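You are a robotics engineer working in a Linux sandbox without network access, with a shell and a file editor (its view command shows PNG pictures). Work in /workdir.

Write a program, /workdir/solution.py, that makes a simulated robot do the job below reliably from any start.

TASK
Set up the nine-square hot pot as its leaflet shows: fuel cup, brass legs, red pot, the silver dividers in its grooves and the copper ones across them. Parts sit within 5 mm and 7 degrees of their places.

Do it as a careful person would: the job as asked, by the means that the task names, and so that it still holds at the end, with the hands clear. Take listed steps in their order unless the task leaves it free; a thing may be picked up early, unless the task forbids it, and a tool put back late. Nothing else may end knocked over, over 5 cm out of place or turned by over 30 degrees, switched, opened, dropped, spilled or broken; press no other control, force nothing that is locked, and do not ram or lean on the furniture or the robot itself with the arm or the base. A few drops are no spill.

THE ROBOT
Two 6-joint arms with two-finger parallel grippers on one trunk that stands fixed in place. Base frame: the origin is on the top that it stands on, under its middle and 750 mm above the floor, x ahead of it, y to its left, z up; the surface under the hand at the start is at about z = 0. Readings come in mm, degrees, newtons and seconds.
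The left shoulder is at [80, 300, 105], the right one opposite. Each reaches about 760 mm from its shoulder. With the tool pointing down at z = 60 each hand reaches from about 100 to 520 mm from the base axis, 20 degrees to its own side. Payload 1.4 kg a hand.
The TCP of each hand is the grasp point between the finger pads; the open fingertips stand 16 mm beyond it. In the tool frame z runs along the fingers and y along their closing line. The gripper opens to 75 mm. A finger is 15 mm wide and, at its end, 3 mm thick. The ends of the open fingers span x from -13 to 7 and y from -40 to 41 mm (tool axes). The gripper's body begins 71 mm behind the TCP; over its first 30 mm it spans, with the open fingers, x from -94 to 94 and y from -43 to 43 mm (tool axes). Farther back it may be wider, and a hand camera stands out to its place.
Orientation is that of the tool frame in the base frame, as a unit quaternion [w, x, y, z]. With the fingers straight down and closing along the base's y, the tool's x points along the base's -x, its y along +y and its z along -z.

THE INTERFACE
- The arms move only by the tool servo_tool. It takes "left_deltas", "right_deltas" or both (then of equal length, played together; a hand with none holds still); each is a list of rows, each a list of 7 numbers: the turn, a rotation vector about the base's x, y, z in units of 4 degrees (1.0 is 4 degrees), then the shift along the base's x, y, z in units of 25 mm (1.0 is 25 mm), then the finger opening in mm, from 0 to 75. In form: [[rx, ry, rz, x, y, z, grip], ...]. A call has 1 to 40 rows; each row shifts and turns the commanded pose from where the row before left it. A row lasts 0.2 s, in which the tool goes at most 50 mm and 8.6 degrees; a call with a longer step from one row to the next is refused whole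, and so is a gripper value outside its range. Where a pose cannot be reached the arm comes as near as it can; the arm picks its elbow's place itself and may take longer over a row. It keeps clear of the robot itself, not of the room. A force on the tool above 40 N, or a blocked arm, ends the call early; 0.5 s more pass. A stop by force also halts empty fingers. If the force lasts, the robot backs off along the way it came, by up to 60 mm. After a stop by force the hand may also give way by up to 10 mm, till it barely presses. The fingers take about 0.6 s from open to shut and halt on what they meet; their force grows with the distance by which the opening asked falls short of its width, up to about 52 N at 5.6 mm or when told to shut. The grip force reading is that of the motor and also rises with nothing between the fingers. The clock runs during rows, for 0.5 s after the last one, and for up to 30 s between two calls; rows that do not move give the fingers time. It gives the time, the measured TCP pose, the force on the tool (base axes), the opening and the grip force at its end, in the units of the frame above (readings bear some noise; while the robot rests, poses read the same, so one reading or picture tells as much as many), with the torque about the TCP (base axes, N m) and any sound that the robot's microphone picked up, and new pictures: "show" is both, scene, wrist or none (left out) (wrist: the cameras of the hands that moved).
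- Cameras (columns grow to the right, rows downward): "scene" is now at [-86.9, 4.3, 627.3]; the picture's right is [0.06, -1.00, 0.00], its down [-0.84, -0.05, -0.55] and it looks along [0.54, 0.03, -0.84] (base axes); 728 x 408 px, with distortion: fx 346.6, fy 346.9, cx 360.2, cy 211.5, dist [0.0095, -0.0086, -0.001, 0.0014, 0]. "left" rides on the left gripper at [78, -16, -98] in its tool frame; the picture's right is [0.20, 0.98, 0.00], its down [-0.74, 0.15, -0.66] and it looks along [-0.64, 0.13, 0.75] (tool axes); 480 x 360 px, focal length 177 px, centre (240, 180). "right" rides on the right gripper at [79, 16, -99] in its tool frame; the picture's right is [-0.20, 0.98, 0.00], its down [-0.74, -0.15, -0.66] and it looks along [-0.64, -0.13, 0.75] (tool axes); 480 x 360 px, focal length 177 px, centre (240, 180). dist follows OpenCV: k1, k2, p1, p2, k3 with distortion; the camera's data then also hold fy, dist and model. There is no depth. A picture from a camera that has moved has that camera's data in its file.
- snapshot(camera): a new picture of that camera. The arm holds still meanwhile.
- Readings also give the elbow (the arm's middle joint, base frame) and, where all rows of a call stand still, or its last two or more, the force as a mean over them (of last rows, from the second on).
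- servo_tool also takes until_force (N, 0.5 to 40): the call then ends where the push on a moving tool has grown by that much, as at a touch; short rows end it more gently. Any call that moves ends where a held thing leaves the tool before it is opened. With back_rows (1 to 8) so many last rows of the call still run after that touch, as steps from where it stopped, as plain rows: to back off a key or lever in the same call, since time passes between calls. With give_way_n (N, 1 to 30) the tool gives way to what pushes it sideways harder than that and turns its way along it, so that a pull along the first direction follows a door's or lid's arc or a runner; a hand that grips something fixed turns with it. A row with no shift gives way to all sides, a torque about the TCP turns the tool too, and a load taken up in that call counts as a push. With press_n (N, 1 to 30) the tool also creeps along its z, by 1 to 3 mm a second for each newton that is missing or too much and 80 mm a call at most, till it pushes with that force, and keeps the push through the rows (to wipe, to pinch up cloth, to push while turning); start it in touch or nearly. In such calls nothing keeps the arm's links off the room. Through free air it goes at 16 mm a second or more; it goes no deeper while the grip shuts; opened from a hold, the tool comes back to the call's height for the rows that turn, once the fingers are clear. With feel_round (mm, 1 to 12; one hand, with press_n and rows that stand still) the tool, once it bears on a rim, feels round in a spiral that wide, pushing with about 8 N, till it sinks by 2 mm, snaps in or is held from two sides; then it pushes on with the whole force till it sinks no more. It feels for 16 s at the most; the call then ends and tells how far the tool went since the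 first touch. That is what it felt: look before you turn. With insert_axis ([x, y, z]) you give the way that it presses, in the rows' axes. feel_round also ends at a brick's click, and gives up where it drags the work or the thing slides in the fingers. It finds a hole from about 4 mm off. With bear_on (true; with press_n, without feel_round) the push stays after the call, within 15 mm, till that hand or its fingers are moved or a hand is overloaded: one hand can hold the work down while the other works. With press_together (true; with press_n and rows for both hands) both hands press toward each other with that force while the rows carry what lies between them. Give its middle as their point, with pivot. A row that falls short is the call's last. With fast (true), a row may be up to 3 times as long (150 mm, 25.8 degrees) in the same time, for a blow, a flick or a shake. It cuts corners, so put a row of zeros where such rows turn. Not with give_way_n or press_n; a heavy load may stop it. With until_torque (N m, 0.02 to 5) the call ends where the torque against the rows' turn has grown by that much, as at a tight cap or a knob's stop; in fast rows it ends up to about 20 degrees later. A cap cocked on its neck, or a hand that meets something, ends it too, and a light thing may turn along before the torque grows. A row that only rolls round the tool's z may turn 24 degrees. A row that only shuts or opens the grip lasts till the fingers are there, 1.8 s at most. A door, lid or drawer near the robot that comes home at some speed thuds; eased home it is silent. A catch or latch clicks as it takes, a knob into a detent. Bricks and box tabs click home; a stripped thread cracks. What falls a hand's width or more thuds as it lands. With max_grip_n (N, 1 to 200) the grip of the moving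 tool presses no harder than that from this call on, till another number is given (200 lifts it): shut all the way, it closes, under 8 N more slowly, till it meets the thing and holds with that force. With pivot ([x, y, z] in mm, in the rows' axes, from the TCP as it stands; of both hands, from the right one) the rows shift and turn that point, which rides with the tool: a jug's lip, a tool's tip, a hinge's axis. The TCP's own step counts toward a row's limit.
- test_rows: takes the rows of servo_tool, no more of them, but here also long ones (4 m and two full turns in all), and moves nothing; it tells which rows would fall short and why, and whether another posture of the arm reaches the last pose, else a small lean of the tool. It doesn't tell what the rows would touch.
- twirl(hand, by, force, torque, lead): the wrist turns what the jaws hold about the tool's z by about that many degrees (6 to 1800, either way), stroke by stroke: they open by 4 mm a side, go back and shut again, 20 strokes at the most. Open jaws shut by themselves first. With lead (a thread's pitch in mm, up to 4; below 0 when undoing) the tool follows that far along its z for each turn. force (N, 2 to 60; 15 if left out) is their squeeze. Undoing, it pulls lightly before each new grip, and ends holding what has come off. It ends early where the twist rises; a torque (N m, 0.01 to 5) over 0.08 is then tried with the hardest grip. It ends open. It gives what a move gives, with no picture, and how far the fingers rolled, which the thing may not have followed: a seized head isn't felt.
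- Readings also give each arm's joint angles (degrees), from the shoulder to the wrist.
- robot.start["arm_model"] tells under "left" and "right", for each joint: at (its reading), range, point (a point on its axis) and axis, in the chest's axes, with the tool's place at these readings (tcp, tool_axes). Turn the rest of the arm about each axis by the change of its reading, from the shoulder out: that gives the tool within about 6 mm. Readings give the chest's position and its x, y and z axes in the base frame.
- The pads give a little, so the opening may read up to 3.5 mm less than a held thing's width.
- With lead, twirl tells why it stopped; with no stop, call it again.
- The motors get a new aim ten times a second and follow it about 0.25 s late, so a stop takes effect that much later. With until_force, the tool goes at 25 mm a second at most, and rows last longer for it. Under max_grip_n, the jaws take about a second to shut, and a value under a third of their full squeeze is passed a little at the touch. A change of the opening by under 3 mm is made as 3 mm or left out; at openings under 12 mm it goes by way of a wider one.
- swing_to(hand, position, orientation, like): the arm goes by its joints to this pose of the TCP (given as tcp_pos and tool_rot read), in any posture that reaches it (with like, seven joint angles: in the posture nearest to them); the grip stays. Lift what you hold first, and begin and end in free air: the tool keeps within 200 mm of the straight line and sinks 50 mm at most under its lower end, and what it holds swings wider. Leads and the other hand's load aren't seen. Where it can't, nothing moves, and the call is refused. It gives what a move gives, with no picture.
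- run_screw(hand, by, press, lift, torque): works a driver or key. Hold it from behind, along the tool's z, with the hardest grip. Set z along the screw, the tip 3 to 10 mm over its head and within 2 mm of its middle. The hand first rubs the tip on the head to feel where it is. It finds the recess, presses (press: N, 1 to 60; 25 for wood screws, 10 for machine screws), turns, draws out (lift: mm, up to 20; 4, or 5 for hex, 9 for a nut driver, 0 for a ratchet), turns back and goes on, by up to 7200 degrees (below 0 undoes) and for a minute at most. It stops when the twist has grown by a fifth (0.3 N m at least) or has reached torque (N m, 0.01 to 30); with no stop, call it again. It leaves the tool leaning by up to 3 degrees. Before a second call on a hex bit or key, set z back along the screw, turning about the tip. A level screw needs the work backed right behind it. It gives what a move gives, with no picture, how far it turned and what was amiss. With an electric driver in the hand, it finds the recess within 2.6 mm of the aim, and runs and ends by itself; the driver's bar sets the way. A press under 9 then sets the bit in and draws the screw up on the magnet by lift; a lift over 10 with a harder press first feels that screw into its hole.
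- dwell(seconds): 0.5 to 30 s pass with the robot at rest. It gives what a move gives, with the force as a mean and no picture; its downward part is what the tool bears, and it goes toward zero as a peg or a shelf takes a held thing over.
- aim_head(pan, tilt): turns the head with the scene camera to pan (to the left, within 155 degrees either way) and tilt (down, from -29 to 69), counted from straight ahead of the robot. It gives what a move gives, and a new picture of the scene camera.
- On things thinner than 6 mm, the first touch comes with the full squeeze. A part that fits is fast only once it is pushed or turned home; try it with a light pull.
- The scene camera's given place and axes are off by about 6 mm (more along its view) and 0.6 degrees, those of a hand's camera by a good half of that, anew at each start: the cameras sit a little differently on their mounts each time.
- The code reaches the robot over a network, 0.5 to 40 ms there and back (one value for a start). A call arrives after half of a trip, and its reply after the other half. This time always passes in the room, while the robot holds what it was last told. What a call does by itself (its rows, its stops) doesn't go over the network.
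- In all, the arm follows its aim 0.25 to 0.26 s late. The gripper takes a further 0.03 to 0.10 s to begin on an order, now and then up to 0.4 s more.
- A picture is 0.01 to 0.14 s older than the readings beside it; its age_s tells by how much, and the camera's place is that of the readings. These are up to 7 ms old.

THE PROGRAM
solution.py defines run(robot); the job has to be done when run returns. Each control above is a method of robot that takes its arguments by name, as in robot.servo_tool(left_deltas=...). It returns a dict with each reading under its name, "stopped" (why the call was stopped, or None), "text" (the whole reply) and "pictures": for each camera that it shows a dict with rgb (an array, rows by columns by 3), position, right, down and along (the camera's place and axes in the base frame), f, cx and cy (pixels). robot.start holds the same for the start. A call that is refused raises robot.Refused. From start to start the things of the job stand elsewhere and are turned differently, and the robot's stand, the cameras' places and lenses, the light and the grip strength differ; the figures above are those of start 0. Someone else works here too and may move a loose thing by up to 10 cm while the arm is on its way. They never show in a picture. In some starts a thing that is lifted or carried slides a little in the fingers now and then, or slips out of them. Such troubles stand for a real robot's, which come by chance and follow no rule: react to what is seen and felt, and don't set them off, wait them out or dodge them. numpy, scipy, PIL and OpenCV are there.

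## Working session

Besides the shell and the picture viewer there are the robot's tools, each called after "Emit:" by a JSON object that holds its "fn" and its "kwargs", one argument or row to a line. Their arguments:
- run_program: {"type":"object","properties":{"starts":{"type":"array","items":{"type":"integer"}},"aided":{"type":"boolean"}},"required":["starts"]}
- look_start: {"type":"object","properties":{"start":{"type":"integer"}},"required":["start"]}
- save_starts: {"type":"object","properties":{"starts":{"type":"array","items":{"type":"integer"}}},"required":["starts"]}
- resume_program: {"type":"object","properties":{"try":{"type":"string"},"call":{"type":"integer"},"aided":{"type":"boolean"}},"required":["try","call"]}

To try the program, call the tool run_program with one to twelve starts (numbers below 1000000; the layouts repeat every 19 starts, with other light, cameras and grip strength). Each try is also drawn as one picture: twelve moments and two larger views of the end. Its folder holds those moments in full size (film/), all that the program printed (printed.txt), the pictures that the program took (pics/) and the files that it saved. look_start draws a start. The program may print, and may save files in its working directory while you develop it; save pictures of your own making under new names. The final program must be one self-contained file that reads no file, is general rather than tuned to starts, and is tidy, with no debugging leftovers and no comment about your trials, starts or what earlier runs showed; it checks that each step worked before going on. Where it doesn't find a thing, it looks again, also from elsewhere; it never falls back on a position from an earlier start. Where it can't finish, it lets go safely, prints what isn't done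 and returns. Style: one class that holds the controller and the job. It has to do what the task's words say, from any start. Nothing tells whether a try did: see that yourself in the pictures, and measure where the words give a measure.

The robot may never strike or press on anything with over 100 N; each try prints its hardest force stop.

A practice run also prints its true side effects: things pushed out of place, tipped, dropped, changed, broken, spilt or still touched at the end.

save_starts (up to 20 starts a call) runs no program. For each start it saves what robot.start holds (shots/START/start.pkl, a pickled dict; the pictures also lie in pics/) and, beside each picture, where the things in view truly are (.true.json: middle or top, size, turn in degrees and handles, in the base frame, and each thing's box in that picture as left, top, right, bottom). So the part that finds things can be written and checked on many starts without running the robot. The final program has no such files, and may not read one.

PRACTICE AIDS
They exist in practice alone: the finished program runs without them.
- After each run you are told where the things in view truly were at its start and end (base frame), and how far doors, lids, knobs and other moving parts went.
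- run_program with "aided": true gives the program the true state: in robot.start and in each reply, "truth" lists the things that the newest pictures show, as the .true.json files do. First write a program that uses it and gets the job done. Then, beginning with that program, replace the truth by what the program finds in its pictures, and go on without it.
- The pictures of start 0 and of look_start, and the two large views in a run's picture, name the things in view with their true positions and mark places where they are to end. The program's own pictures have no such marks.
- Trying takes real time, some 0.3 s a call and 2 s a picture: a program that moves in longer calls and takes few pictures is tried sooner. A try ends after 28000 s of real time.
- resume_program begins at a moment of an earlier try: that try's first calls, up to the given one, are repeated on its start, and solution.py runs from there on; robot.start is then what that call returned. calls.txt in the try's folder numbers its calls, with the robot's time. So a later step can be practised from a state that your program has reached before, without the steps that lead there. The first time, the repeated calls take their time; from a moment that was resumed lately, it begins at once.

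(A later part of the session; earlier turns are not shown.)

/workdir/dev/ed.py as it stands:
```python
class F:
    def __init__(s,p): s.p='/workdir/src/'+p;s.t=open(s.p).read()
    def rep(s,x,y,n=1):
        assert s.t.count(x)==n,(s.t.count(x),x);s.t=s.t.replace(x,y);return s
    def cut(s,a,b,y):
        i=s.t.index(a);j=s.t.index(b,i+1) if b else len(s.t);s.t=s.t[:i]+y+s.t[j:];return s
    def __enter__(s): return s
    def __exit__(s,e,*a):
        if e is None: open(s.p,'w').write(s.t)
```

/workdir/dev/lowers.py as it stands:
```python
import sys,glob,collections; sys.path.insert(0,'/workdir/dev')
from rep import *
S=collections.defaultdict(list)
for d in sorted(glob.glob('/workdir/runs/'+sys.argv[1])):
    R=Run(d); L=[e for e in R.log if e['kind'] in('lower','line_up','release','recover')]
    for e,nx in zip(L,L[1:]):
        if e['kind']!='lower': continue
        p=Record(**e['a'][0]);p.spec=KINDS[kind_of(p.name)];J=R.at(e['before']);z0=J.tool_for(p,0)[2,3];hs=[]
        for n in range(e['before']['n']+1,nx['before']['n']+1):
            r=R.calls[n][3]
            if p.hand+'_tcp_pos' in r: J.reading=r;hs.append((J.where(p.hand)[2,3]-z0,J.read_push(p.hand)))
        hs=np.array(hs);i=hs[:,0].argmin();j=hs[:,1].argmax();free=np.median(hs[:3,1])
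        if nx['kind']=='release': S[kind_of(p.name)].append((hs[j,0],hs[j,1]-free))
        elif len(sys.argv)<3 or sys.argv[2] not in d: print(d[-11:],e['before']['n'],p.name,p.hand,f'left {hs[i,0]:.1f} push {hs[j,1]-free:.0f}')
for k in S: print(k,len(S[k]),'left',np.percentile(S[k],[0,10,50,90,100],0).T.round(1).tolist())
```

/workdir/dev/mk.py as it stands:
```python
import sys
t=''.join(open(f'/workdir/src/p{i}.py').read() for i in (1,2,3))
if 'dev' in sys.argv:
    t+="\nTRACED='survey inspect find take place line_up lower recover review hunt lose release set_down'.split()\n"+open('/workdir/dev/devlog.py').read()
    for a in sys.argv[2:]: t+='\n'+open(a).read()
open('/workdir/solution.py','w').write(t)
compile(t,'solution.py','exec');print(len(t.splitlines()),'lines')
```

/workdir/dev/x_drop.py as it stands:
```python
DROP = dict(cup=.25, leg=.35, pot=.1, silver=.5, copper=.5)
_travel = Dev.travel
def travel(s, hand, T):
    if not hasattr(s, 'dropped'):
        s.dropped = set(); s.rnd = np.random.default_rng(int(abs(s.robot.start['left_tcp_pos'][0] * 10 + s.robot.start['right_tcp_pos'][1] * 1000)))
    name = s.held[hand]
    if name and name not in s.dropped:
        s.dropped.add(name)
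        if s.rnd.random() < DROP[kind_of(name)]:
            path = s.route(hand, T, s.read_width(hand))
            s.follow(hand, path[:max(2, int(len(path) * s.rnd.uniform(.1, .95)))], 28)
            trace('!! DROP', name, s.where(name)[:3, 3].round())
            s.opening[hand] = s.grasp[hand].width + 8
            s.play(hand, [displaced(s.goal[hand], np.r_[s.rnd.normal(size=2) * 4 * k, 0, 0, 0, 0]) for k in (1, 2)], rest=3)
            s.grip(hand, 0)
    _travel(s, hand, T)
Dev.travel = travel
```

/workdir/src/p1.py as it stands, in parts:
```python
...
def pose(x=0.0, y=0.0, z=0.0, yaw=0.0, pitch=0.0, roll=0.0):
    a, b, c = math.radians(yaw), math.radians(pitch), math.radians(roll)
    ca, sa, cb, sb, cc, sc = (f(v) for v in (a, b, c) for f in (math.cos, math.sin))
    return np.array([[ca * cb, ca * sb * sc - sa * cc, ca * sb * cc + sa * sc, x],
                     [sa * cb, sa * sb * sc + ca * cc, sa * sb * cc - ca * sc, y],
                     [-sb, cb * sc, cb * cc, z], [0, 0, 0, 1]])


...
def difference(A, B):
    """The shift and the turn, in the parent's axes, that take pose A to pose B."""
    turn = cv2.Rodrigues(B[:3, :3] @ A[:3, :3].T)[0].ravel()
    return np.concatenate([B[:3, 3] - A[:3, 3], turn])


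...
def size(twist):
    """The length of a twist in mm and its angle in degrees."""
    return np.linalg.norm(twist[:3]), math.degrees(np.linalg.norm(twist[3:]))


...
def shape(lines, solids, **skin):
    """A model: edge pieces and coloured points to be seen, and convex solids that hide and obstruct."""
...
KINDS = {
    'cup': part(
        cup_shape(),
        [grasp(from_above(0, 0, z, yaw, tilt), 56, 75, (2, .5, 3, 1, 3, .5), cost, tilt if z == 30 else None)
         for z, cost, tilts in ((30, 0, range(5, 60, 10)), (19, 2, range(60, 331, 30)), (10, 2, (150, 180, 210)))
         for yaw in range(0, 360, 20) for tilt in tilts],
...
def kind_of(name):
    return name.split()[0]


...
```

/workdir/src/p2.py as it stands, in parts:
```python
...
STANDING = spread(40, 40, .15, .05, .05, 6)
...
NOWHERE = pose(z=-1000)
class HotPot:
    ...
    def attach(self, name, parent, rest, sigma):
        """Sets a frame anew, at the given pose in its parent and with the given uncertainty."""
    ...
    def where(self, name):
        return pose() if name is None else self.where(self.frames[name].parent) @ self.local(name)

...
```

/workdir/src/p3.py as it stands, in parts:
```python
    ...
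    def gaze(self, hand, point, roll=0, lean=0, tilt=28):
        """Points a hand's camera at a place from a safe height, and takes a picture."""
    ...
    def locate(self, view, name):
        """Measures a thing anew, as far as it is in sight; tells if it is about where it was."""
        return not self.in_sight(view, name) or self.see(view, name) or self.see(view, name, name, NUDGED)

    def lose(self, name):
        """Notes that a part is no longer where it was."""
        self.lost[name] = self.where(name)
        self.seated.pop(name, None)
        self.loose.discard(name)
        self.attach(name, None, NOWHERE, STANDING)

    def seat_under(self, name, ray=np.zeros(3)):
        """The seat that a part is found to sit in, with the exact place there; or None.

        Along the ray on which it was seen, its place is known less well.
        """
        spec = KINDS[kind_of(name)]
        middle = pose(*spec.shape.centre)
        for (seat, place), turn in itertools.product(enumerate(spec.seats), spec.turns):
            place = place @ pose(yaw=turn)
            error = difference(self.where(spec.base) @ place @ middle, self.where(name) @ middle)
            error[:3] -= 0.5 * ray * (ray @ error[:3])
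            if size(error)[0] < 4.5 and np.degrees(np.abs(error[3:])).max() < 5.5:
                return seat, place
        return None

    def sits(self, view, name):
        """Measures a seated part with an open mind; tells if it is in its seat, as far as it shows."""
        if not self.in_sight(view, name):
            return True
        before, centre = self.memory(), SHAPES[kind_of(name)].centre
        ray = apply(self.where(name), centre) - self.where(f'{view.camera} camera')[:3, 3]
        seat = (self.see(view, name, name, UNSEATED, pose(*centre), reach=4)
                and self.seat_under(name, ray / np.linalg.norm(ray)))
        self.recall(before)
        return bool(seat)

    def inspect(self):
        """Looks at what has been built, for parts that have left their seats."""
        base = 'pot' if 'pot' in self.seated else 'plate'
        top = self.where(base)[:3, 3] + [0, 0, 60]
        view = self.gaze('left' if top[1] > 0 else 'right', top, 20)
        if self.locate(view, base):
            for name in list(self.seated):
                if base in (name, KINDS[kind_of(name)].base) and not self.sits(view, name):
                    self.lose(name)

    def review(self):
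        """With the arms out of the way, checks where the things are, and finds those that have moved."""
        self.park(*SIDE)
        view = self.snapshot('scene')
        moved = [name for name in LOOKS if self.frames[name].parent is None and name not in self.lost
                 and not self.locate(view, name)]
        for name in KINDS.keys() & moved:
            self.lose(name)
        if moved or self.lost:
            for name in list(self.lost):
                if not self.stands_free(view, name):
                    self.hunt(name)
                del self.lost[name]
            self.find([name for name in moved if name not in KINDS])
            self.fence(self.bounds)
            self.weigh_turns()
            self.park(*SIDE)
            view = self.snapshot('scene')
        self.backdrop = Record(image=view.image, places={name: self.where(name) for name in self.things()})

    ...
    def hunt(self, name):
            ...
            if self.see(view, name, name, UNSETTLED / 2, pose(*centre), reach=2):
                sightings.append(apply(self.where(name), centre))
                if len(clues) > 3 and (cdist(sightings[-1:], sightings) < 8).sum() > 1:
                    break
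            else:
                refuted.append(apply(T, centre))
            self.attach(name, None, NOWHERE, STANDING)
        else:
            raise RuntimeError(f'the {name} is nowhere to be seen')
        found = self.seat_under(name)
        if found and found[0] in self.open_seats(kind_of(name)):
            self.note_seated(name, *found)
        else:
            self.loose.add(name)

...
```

Emit:
{"fn": "run_program", "kwargs": {
  "starts": [21,24,38,39,40,41,42,43]
}}

```text
start 21: the program ran to its end; ended at 813 s after 400 calls; force stops 0; side effects: none; picture: runs/014_start21/film.png
truly, at the start (base frame, mm): cast iron stove plate middle [236.0, 2.0, 14.0], turned -179.0 degrees; fuel cup middle [464.0, 25.0, 19.0], turned -43.0 degrees; brass stove leg middle [462.0, -273.0, 54.0], turned -86.0 degrees; brass stove leg middle [455.0, -181.0, 54.0], turned -86.0 degrees; brass stove leg middle [505.0, -269.0, 54.0], turned -86.0 degrees; brass stove leg middle [498.0, -178.0, 54.0], turned -86.0 degrees; red hot pot middle [265.0, 236.0, 32.0], turned 1.0 degrees; silver divider middle [314.0, -238.0, 34.0], turned -86.0 degrees; silver divider middle [349.0, -235.0, 34.0], turned -86.0 degrees; copper divider middle [384.0, -232.0, 34.0], turned -86.0 degrees; copper divider middle [418.0, -230.0, 34.0], turned -86.0 degrees; blue drying rack middle [407.0, -230.0, 11.0], turned -86.0 degrees; end board middle [294.0, -445.0, 24.0], turned -90.0 degrees; square dish middle [387.0, 478.0, 14.0], turned -84.0 degrees; grooved side board middle [390.0, -495.0, 29.0], turned -90.0 degrees; grooved side board middle [342.0, -495.0, 29.0], turned -90.0 degrees
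truly, at the end (base frame, mm): cast iron stove plate middle [236.0, 2.0, 14.0], turned -179.0 degrees; fuel cup middle [236.0, 2.0, 31.0], turned -101.0 degrees; brass stove leg middle [290.0, 58.0, 58.0], turned 46.0 degrees; brass stove leg middle [181.0, 56.0, 58.0], turned 136.0 degrees; brass stove leg middle [292.0, -52.0, 58.0], turned -44.0 degrees; brass stove leg middle [183.0, -54.0, 58.0], turned -134.0 degrees; red hot pot middle [236.0, 0.0, 120.0], turned 1.0 degrees; silver divider middle [237.0, -33.0, 118.0], turned -179.0 degrees; silver divider middle [235.0, 33.0, 118.0], turned -179.0 degrees; copper divider middle [202.0, 0.0, 118.0], turned 91.0 degrees; copper divider middle [269.0, 1.0, 118.0], turned 91.0 degrees; end board middle [294.0, -445.0, 24.0], turned -90.0 degrees; small triangular dish middle [257.0, 492.0, 14.0], turned -170.0 degrees; grooved side board middle [342.0, -495.0, 29.0], turned -90.0 degrees; end board middle [294.0, -545.0, 24.0], turned -90.0 degrees; green drying rack middle [342.0, -495.0, 1.0], turned -90.0 degrees
!! found silver 1 at [232. -35. 120.] tilt 0 true None tilt None seated cpu 84
The hot pot is set up.
cpu 161.645654715 calls 400 t 813.3

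start 24: the program ran to its end; ended at 712 s after 396 calls; force stops 0; side effects: none; picture: runs/014_start24/film.png
truly, at the start (base frame, mm): cast iron stove plate middle [329.0, 70.0, 14.0], turned -88.0 degrees; fuel cup middle [484.0, 108.0, 19.0], turned 103.0 degrees; brass stove leg middle [407.0, -214.0, 54.0], turned -74.0 degrees; brass stove leg middle [382.0, -126.0, 54.0], turned -74.0 degrees; brass stove leg middle [448.0, -202.0, 54.0], turned -74.0 degrees; brass stove leg middle [423.0, -114.0, 54.0], turned -74.0 degrees; red hot pot middle [323.0, 310.0, 32.0], turned 5.0 degrees; silver divider middle [255.0, -210.0, 34.0], turned -74.0 degrees; silver divider middle [289.0, -200.0, 34.0], turned -74.0 degrees; copper divider middle [322.0, -190.0, 34.0], turned -74.0 degrees; copper divider middle [356.0, -181.0, 34.0], turned -74.0 degrees; blue drying rack middle [345.0, -184.0, 11.0], turned -74.0 degrees; end board middle [294.0, -445.0, 24.0], turned -90.0 degrees; square dish middle [387.0, 478.0, 14.0], turned -84.0 degrees; grooved side board middle [390.0, -495.0, 29.0], turned -90.0 degrees; grooved side board middle [342.0, -495.0, 29.0], turned -90.0 degrees
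truly, at the end (base frame, mm): cast iron stove plate middle [329.0, 70.0, 14.0], turned -88.0 degrees; brass stove leg middle [273.0, 123.0, 58.0], turned 136.0 degrees; brass stove leg middle [275.0, 14.0, 58.0], turned -134.0 degrees; red hot pot middle [327.0, 71.0, 120.0], turned 2.0 degrees; silver divider middle [328.0, 38.0, 118.0], turned 2.0 degrees; silver divider middle [326.0, 104.0, 118.0], turned 2.0 degrees; copper divider middle [295.0, 70.0, 118.0], turned -88.0 degrees; copper divider middle [360.0, 72.0, 118.0], turned -88.0 degrees; end board middle [294.0, -445.0, 24.0], turned -90.0 degrees; small triangular dish middle [257.0, 492.0, 14.0], turned -170.0 degrees; grooved side board middle [342.0, -495.0, 29.0], turned -90.0 degrees; end board middle [294.0, -545.0, 24.0], turned -90.0 degrees; green drying rack middle [342.0, -495.0, 1.0], turned -90.0 degrees; grooved side board middle [390.0, -495.0, 29.0], turned -90.0 degrees; ribbed drain board middle [177.0, -500.0, -1.0], turned -86.0 degrees; square dish middle [387.0, 478.0, 14.0], turned -84.0 degrees
The hot pot is set up.
cpu 75.961731507 calls 396 t 711.7

start 38: the program ran to its end; ended at 707 s after 398 calls; force stops 0; side effects: none; picture: runs/014_start38/film.png
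truly, at the start (base frame, mm): cast iron stove plate middle [300.0, 35.0, 14.0], turned -116.0 degrees; fuel cup middle [482.0, 125.0, 19.0], turned 88.0 degrees; brass stove leg middle [445.0, -276.0, 54.0], turned -89.0 degrees; brass stove leg middle [443.0, -184.0, 54.0], turned -89.0 degrees; brass stove leg middle [488.0, -275.0, 54.0], turned -89.0 degrees; brass stove leg middle [486.0, -183.0, 54.0], turned -89.0 degrees; red hot pot middle [338.0, 314.0, 32.0], turned -3.0 degrees; silver divider middle [299.0, -233.0, 34.0], turned -89.0 degrees; silver divider middle [334.0, -232.0, 34.0], turned -89.0 degrees; copper divider middle [369.0, -231.0, 34.0], turned -89.0 degrees; copper divider middle [404.0, -231.0, 34.0], turned -89.0 degrees; blue drying rack middle [393.0, -231.0, 11.0], turned -89.0 degrees; end board middle [294.0, -445.0, 24.0], turned -90.0 degrees; square dish middle [387.0, 478.0, 14.0], turned -84.0 degrees; grooved side board middle [390.0, -495.0, 29.0], turned -90.0 degrees; grooved side board middle [342.0, -495.0, 29.0], turned -90.0 degrees
truly, at the end (base frame, mm): cast iron stove plate middle [300.0, 35.0, 14.0], turned -116.0 degrees; brass stove leg middle [227.0, 9.0, 58.0], turned -161.0 degrees; brass stove leg middle [274.0, 108.0, 58.0], turned 109.0 degrees; red hot pot middle [300.0, 33.0, 120.0], turned -26.0 degrees; silver divider middle [314.0, 63.0, 118.0], turned -26.0 degrees; silver divider middle [285.0, 4.0, 118.0], turned -26.0 degrees; copper divider middle [329.0, 19.0, 118.0], turned -117.0 degrees; copper divider middle [270.0, 49.0, 118.0], turned -117.0 degrees; end board middle [294.0, -445.0, 24.0], turned -90.0 degrees; grooved side board middle [342.0, -495.0, 29.0], turned -90.0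 degrees; small triangular dish middle [257.0, 492.0, 14.0], turned -170.0 degrees; end board middle [294.0, -545.0, 24.0], turned -90.0 degrees; green drying rack middle [342.0, -495.0, 1.0], turned -90.0 degrees; grooved side board middle [390.0, -495.0, 29.0], turned -90.0 degrees; ribbed drain board middle [177.0, -500.0, -1.0], turned -86.0 degrees; square dish middle [387.0, 478.0, 14.0], turned -84.0 degrees
The hot pot is set up.
cpu 73.500502895 calls 398 t 707.0

start 39: the program ran to its end; ended at 785 s after 421 calls; force stops 0; side effects: none; picture: runs/014_start39/film.png
truly, at the start (base frame, mm): cast iron stove plate middle [413.0, 10.0, 14.0], turned -7.0 degrees; fuel cup middle [497.0, 165.0, 19.0], turned 90.0 degrees; brass stove leg middle [361.0, -272.0, 54.0], turned -90.0 degrees; brass stove leg middle [362.0, -180.0, 54.0], turned -90.0 degrees; brass stove leg middle [404.0, -272.0, 54.0], turned -90.0 degrees; brass stove leg middle [405.0, -180.0, 54.0], turned -90.0 degrees; red hot pot middle [308.0, 268.0, 32.0], turned 1.0 degrees; silver divider middle [216.0, -225.0, 34.0], turned -90.0 degrees; silver divider middle [251.0, -225.0, 34.0], turned -90.0 degrees; copper divider middle [286.0, -225.0, 34.0], turned -90.0 degrees; copper divider middle [321.0, -225.0, 34.0], turned -90.0 degrees; blue drying rack middle [310.0, -225.0, 11.0], turned -90.0 degrees; end board middle [294.0, -445.0, 24.0], turned -90.0 degrees; square dish middle [387.0, 478.0, 14.0], turned -84.0 degrees; grooved side board middle [390.0, -495.0, 29.0], turned -90.0 degrees; grooved side board middle [342.0, -495.0, 29.0], turned -90.0 degrees
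truly, at the end (base frame, mm): cast iron stove plate middle [413.0, 10.0, 14.0], turned -7.0 degrees; brass stove leg middle [365.0, 71.0, 58.0], turned 128.0 degrees; brass stove leg middle [352.0, -38.0, 58.0], turned -142.0 degrees; red hot pot middle [411.0, 11.0, 120.0], turned -7.0 degrees; silver divider middle [415.0, 43.0, 118.0], turned -7.0 degrees; silver divider middle [407.0, -22.0, 118.0], turned -7.0 degrees; copper divider middle [444.0, 7.0, 118.0], turned 83.0 degrees; copper divider middle [379.0, 15.0, 118.0], turned -97.0 degrees; end board middle [294.0, -445.0, 24.0], turned -90.0 degrees; small triangular dish middle [257.0, 492.0, 14.0], turned -170.0 degrees; grooved side board middle [342.0, -495.0, 29.0], turned -90.0 degrees; end board middle [294.0, -545.0, 24.0], turned -90.0 degrees; green drying rack middle [342.0, -495.0, 1.0], turned -90.0 degrees; grooved side board middle [390.0, -495.0, 29.0], turned -90.0 degrees; ribbed drain board middle [177.0, -500.0, -1.0], turned -86.0 degrees; square dish middle [387.0, 478.0, 14.0], turned -84.0 degrees
The hot pot is set up.
cpu 76.590314863 calls 421 t 784.9

start 40: the program ran to its end; ended at 708 s after 382 calls; force stops 0; side effects: none; picture: runs/014_start40/film.png
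truly, at the start (base frame, mm): cast iron stove plate middle [236.0, 2.0, 14.0], turned -179.0 degrees; fuel cup middle [464.0, 25.0, 19.0], turned -43.0 degrees; brass stove leg middle [462.0, -273.0, 54.0], turned -86.0 degrees; brass stove leg middle [455.0, -181.0, 54.0], turned -86.0 degrees; brass stove leg middle [505.0, -269.0, 54.0], turned -86.0 degrees; brass stove leg middle [498.0, -178.0, 54.0], turned -86.0 degrees; red hot pot middle [265.0, 236.0, 32.0], turned 1.0 degrees; silver divider middle [314.0, -238.0, 34.0], turned -86.0 degrees; silver divider middle [349.0, -235.0, 34.0], turned -86.0 degrees; copper divider middle [384.0, -232.0, 34.0], turned -86.0 degrees; copper divider middle [418.0, -230.0, 34.0], turned -86.0 degrees; blue drying rack middle [407.0, -230.0, 11.0], turned -86.0 degrees; end board middle [294.0, -445.0, 24.0], turned -90.0 degrees; square dish middle [387.0, 478.0, 14.0], turned -84.0 degrees; grooved side board middle [390.0, -495.0, 29.0], turned -90.0 degrees; grooved side board middle [342.0, -495.0, 29.0], turned -90.0 degrees
truly, at the end (base frame, mm): cast iron stove plate middle [236.0, 2.0, 14.0], turned -179.0 degrees; brass stove leg middle [181.0, 56.0, 58.0], turned 136.0 degrees; brass stove leg middle [183.0, -54.0, 58.0], turned -134.0 degrees; red hot pot middle [234.0, 2.0, 120.0], turned 2.0 degrees; silver divider middle [232.0, 35.0, 118.0], turned -178.0 degrees; silver divider middle [234.0, -31.0, 118.0], turned -178.0 degrees; copper divider middle [267.0, 3.0, 118.0], turned 92.0 degrees; copper divider middle [201.0, 2.0, 118.0], turned 92.0 degrees; end board middle [294.0, -445.0, 24.0], turned -90.0 degrees; grooved side board middle [342.0, -495.0, 29.0], turned -90.0 degrees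; small triangular dish middle [257.0, 492.0, 14.0], turned -170.0 degrees; end board middle [294.0, -545.0, 24.0], turned -90.0 degrees; green drying rack middle [342.0, -495.0, 1.0], turned -90.0 degrees; grooved side board middle [390.0, -495.0, 29.0], turned -90.0 degrees; ribbed drain board middle [177.0, -500.0, -1.0], turned -86.0 degrees; square dish middle [387.0, 478.0, 14.0], turned -84.0 degrees
The hot pot is set up.
cpu 74.164241781 calls 382 t 708.4

start 41: the program ran to its end; ended at 717 s after 397 calls; force stops 0; side effects: none; picture: runs/014_start41/film.png
truly, at the start (base frame, mm): cast iron stove plate middle [213.0, -10.0, 14.0], turned -32.0 degrees; fuel cup middle [432.0, 23.0, 19.0], turned 83.0 degrees; brass stove leg middle [377.0, -314.0, 54.0], turned -88.0 degrees; brass stove leg middle [374.0, -222.0, 54.0], turned -88.0 degrees; brass stove leg middle [420.0, -313.0, 54.0], turned -88.0 degrees; brass stove leg middle [417.0, -221.0, 54.0], turned -88.0 degrees; red hot pot middle [331.0, 266.0, 32.0], turned 2.0 degrees; silver divider middle [231.0, -272.0, 34.0], turned -88.0 degrees; silver divider middle [266.0, -271.0, 34.0], turned -88.0 degrees; copper divider middle [301.0, -270.0, 34.0], turned -88.0 degrees; copper divider middle [336.0, -269.0, 34.0], turned -88.0 degrees; blue drying rack middle [325.0, -269.0, 11.0], turned -88.0 degrees; square dish middle [337.0, 428.0, 14.0], turned -84.0 degrees; small triangular dish middle [447.0, 480.0, 14.0], turned -82.0 degrees; end board middle [244.0, -495.0, 24.0], turned -90.0 degrees; grooved side board middle [340.0, -545.0, 29.0], turned -90.0 degrees
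truly, at the end (base frame, mm): cast iron stove plate middle [213.0, -10.0, 14.0], turned -32.0 degrees; brass stove leg middle [138.0, -27.0, 58.0], turned -167.0 degrees; brass stove leg middle [195.0, 65.0, 58.0], turned 103.0 degrees; red hot pot middle [212.0, -10.0, 120.0], turned -32.0 degrees; silver divider middle [229.0, 18.0, 118.0], turned -32.0 degrees; silver divider middle [194.0, -38.0, 118.0], turned -32.0 degrees; copper divider middle [240.0, -28.0, 118.0], turned -122.0 degrees; copper divider middle [184.0, 8.0, 118.0], turned 58.0 degrees; end board middle [244.0, -495.0, 24.0], turned -90.0 degrees; grooved side board middle [292.0, -545.0, 29.0], turned -90.0 degrees; grooved side board middle [340.0, -545.0, 29.0], turned -90.0 degrees; small triangular dish middle [207.0, 442.0, 14.0], turned -170.0 degrees; green drying rack middle [292.0, -545.0, 1.0], turned -90.0 degrees; square dish middle [337.0, 428.0, 14.0], turned -84.0 degrees; end board middle [244.0, -595.0, 24.0], turned -90.0 degrees; lacquer tray middle [267.0, 615.0, 9.0], turned -90.0 degrees
The hot pot is set up.
cpu 73.146176458 calls 397 t 716.9

start 42: the program ran to its end; ended at 706 s after 385 calls; force stops 0; side effects: none; picture: runs/014_start42/film.png
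truly, at the start (base frame, mm): cast iron stove plate middle [261.0, 30.0, 14.0], turned 173.0 degrees; fuel cup middle [448.0, 83.0, 19.0], turned 91.0 degrees; brass stove leg middle [395.0, -257.0, 54.0], turned -93.0 degrees; brass stove leg middle [400.0, -165.0, 54.0], turned -93.0 degrees; brass stove leg middle [438.0, -259.0, 54.0], turned -93.0 degrees; brass stove leg middle [443.0, -167.0, 54.0], turned -93.0 degrees; red hot pot middle [258.0, 268.0, 32.0], turned -180.0 degrees; silver divider middle [252.0, -203.0, 34.0], turned -93.0 degrees; silver divider middle [287.0, -205.0, 34.0], turned -93.0 degrees; copper divider middle [322.0, -207.0, 34.0], turned -93.0 degrees; copper divider middle [357.0, -209.0, 34.0], turned -93.0 degrees; blue drying rack middle [346.0, -208.0, 11.0], turned -93.0 degrees; end board middle [294.0, -445.0, 24.0], turned -90.0 degrees; square dish middle [387.0, 478.0, 14.0], turned -84.0 degrees; grooved side board middle [390.0, -495.0, 29.0], turned -90.0 degrees; grooved side board middle [342.0, -495.0, 29.0], turned -90.0 degrees
truly, at the end (base frame, mm): cast iron stove plate middle [261.0, 30.0, 14.0], turned 173.0 degrees; brass stove leg middle [200.0, -18.0, 58.0], turned -142.0 degrees; brass stove leg middle [214.0, 91.0, 58.0], turned 128.0 degrees; red hot pot middle [259.0, 30.0, 120.0], turned 173.0 degrees; silver divider middle [264.0, 63.0, 118.0], turned -7.0 degrees; silver divider middle [255.0, -3.0, 118.0], turned -7.0 degrees; copper divider middle [293.0, 26.0, 118.0], turned -97.0 degrees; copper divider middle [227.0, 35.0, 118.0], turned -97.0 degrees; end board middle [294.0, -445.0, 24.0], turned -90.0 degrees; small triangular dish middle [257.0, 492.0, 14.0], turned -170.0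 degrees; end board middle [294.0, -545.0, 24.0], turned -90.0 degrees; grooved side board middle [342.0, -495.0, 29.0], turned -90.0 degrees; green drying rack middle [342.0, -495.0, 1.0], turned -90.0 degrees; ribbed drain board middle [177.0, -500.0, -1.0], turned -86.0 degrees; grooved side board middle [390.0, -495.0, 29.0], turned -90.0 degrees; square dish middle [387.0, 478.0, 14.0], turned -84.0 degrees
The hot pot is set up.
cpu 76.628863993 calls 385 t 706.3

start 43: the program ran to its end; ended at 709 s after 396 calls; force stops 0; side effects: none; picture: runs/014_start43/film.png
truly, at the start (base frame, mm): cast iron stove plate middle [329.0, 70.0, 14.0], turned -88.0 degrees; fuel cup middle [484.0, 108.0, 19.0], turned 103.0 degrees; brass stove leg middle [407.0, -214.0, 54.0], turned -74.0 degrees; brass stove leg middle [382.0, -126.0, 54.0], turned -74.0 degrees; brass stove leg middle [448.0, -202.0, 54.0], turned -74.0 degrees; brass stove leg middle [423.0, -114.0, 54.0], turned -74.0 degrees; red hot pot middle [323.0, 310.0, 32.0], turned 5.0 degrees; silver divider middle [255.0, -210.0, 34.0], turned -74.0 degrees; silver divider middle [289.0, -200.0, 34.0], turned -74.0 degrees; copper divider middle [322.0, -190.0, 34.0], turned -74.0 degrees; copper divider middle [356.0, -181.0, 34.0], turned -74.0 degrees; blue drying rack middle [345.0, -184.0, 11.0], turned -74.0 degrees; end board middle [294.0, -445.0, 24.0], turned -90.0 degrees; square dish middle [387.0, 478.0, 14.0], turned -84.0 degrees; grooved side board middle [390.0, -495.0, 29.0], turned -90.0 degrees; grooved side board middle [342.0, -495.0, 29.0], turned -90.0 degrees
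truly, at the end (base frame, mm): cast iron stove plate middle [329.0, 70.0, 14.0], turned -88.0 degrees; brass stove leg middle [273.0, 124.0, 58.0], turned 137.0 degrees; brass stove leg middle [275.0, 14.0, 58.0], turned -134.0 degrees; red hot pot middle [327.0, 71.0, 120.0], turned 2.0 degrees; silver divider middle [327.0, 37.0, 118.0], turned 2.0 degrees; silver divider middle [326.0, 103.0, 118.0], turned 2.0 degrees; copper divider middle [293.0, 69.0, 118.0], turned -88.0 degrees; copper divider middle [360.0, 72.0, 118.0], turned -88.0 degrees; end board middle [294.0, -445.0, 24.0], turned -90.0 degrees; small triangular dish middle [257.0, 492.0, 14.0], turned -170.0 degrees; grooved side board middle [342.0, -495.0, 29.0], turned -90.0 degrees; end board middle [294.0, -545.0, 24.0], turned -90.0 degrees; green drying rack middle [342.0, -495.0, 1.0], turned -90.0 degrees; grooved side board middle [390.0, -495.0, 29.0], turned -90.0 degrees; ribbed drain board middle [177.0, -500.0, -1.0], turned -86.0 degrees; square dish middle [387.0, 478.0, 14.0], turned -84.0 degrees
The hot pot is set up.
cpu 79.009182263 calls 396 t 709.2
```

View /workdir/runs/014_start43/film.png

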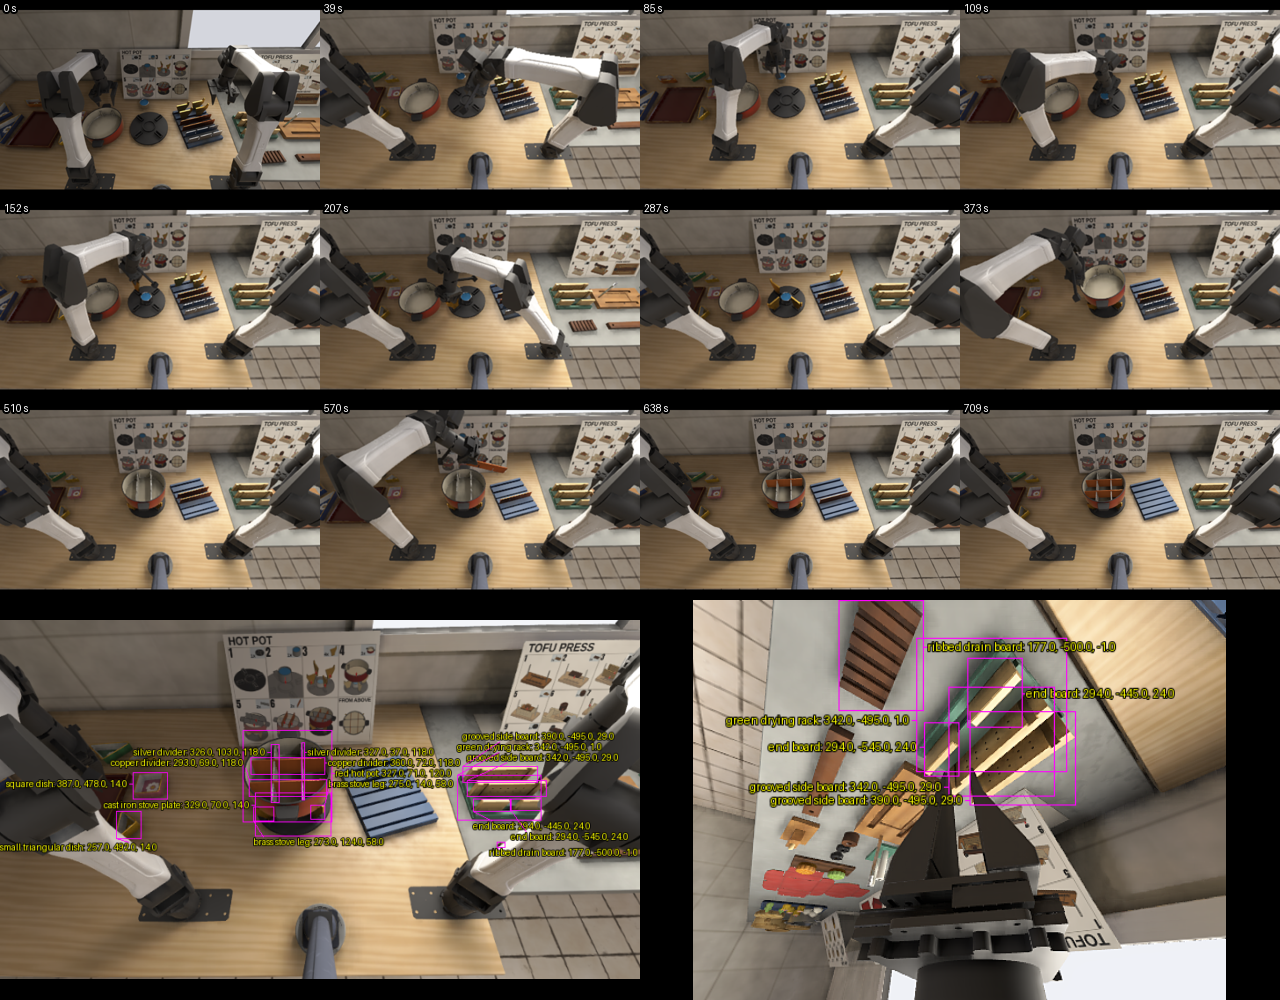

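```bash
cd /workdir; grep -B14 -A12 'lose' runs/014_start21/trace.txt | cut -c1-140 | head -60; grep -c . runs/014*/trace.txt; grep -h '!' runs/014*/trace.txt | head; python dev/lowers.py '014*'
```

```text
     #366 r pot       share 0.83 surprise 2.30 evidence 52.44 moved [-0. -0.  0.] [0. 0. 0.]
#366 t=656 lower <copper 1 right>
#379 t=678 release right
     #382 r pot       share 0.77 surprise 1.61 evidence 46.69 moved [ 0. -0.  0.] [-0.  0.  0.]
     #382 r copper 1  share 0.90 surprise 0.44 evidence 9.90 moved [-0.8 -0.5 -0.3] [-0.7  0.2  0.3]
     #382 r copper 1  share 0.92 surprise 1.52 evidence 9.46 moved [-0.4  0.1 -0. ] [-0.1 -0.   0.2]
#382 t=682 review
     #384 s plate     share 0.83 surprise 0.75 evidence 16.52 moved [0. 0. 0.] [ 0.  0. -0.]
     #384 s rack      share 0.81 surprise 0.21 evidence 118.13 moved [-0.1 -0.1  0. ] [-0. -0. -0.]
#384 t=688 inspect
     #386 r pot       share 0.82 surprise 1.54 evidence 47.97 moved [-0.  -0.1  0. ] [-0. -0.  0.]
     #386 r pot       share 0.82 surprise 0.22 evidence 49.43 moved [ 0.1  0.2 -0.2] [ 0.  -0.1  0.4]
     #386 r silver 2  share 0.87 surprise 0.95 evidence 12.66 moved [-1.2 -1.7  1.6] [-0.7 -0.1  0.3]
     #386 r silver 1  share 0.31 surprise 1.02 evidence 2.30 moved [ 1.1  1.2 -1.4] [-0.9 -0.3  0.4]
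#386 t=694 lose silver 1
     #386 r copper 2  share 0.75 surprise 0.30 evidence 8.57 moved [ 0.3 -0.2 -0.8] [ 0.4 -0.  -0.1]
     #386 r copper 1  share 0.61 surprise 0.67 evidence 4.65 moved [ 0.3 -0.5 -2. ] [-0.9  0.3  0.3]
#387 t=701 review
     #388 s plate     share 0.80 surprise 0.59 evidence 16.19 moved [0. 0. 0.] [ 0.  0. -0.]
     #388 s rack      share 0.80 surprise 0.17 evidence 118.10 moved [-0. -0.  0.] [-0. -0.  0.]
#388 t=701 hunt silver 1
     guess [228. -34. 129.] [0.03, 0.03, 1.0]
     #391 r plate     share 0.75 surprise 2.18 evidence 10.42 moved [-0.  0. -0.] [ 0. -0.  0.]
     #391 r pot       share 0.80 surprise 2.11 evidence 37.77 moved [-0.1 -0.3 -0.1] [-0. -0.  0.]
     #391 r cup       share 0.00 surprise 0.00 evidence 0.00 moved [0. 0. 0.] [0. 0. 0.]
     #391 r rack      share 0.71 surprise 0.77 evidence 79.03 moved [ 0.1 -0.2 -0. ] [-0.  0. -0.]
     guess [230. -37. 122.] [-0.01, -0.05, 1.0]
runs/014_start21/trace.txt:523
runs/014_start24/trace.txt:503
runs/014_start38/trace.txt:452
runs/014_start39/trace.txt:509
runs/014_start40/trace.txt:457
runs/014_start41/trace.txt:479
runs/014_start42/trace.txt:466
runs/014_start43/trace.txt:511
!! found silver 1 at [232. -35. 120.] tilt 0 true None tilt None seated cpu 84
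cup 8 left [[-1.8, -1.6, -0.9, -0.6, -0.5], [3.0, 3.9, 7.7, 10.9, 11.0]]
leg 32 left [[-0.3, 0.1, 0.8, 1.8, 2.9], [4.1, 8.0, 9.6, 17.0, 21.4]]
pot 8 left [[-2.5, -2.3, -1.4, -0.6, 0.0], [5.9, 6.5, 8.1, 10.4, 11.2]]
silver 16 left [[-2.0, -2.0, -1.4, -0.5, 31.5], [1.2, 1.5, 4.7, 7.8, 8.1]]
copper 16 left [[-2.7, -2.4, -1.8, -1.0, -0.9], [0.6, 1.0, 3.1, 5.0, 6.8]]
```

```bash
cd /workdir; python - <<'E'
import sys; sys.path.insert(0,'dev')
from ed import F
with F('p3.py') as f:
    f.cut("    def seat_under(","    def sits(",'''    def seat_under(self, name, ray=np.zeros(3)):
        """The seat that a part is found to sit in, with the exact place there; or None.

        Along its own length, and along the ray on which it was seen, its place is known less well.
        """
        spec = KINDS[kind_of(name)]
        middle = pose(*spec.shape.centre)
        found = self.where(name) @ middle
        for (seat, place), turn in itertools.product(enumerate(spec.seats), spec.turns):
            place = place @ pose(yaw=turn)
            error = difference(self.where(spec.base) @ place @ middle, found)
            for axis in (ray, found[:3, 0]):
                error[:3] -= 0.5 * axis * (axis @ error[:3])
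            if size(error)[0] < 4.5 and np.degrees(np.abs(error[3:])).max() < 5.5:
                return seat, place
        return None

''')
    f.cut("    def inspect(","    def review(",'''    def inspect(self):
        """Looks at what has been built, for parts that have left their seats and aren't locked in by others."""
        built = set(map(kind_of, self.seated))
        base = 'pot' if 'pot' in built else 'plate'
        free = {'cup', 'leg'} if base == 'plate' else {'pot', 'copper' if 'copper' in built else 'silver'}
        top = self.where(base)[:3, 3] + [0, 0, 60]
        view = self.gaze('left' if top[1] > 0 else 'right', top, 20)
        if self.locate(view, base):
            for name in list(self.seated):
                if kind_of(name) in free and not self.sits(view, name):
                    self.lose(name)

''')
    f.rep('''        else:
            raise RuntimeError(f'the {name} is nowhere to be seen')
        found = self.seat_under(name)
''','''        else:
            self.attach(name, None, self.lost[name], STANDING)
            if not self.seat_under(name):
                self.attach(name, None, NOWHERE, STANDING)
                raise RuntimeError(f'the {name} is nowhere to be seen')
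            print(f'The {name} was felt to go in, but does not show in the pictures.')
        found = self.seat_under(name)
''')
E
python dev/mk.py dev dev/x_drop.py
```

```text
2000 lines
```

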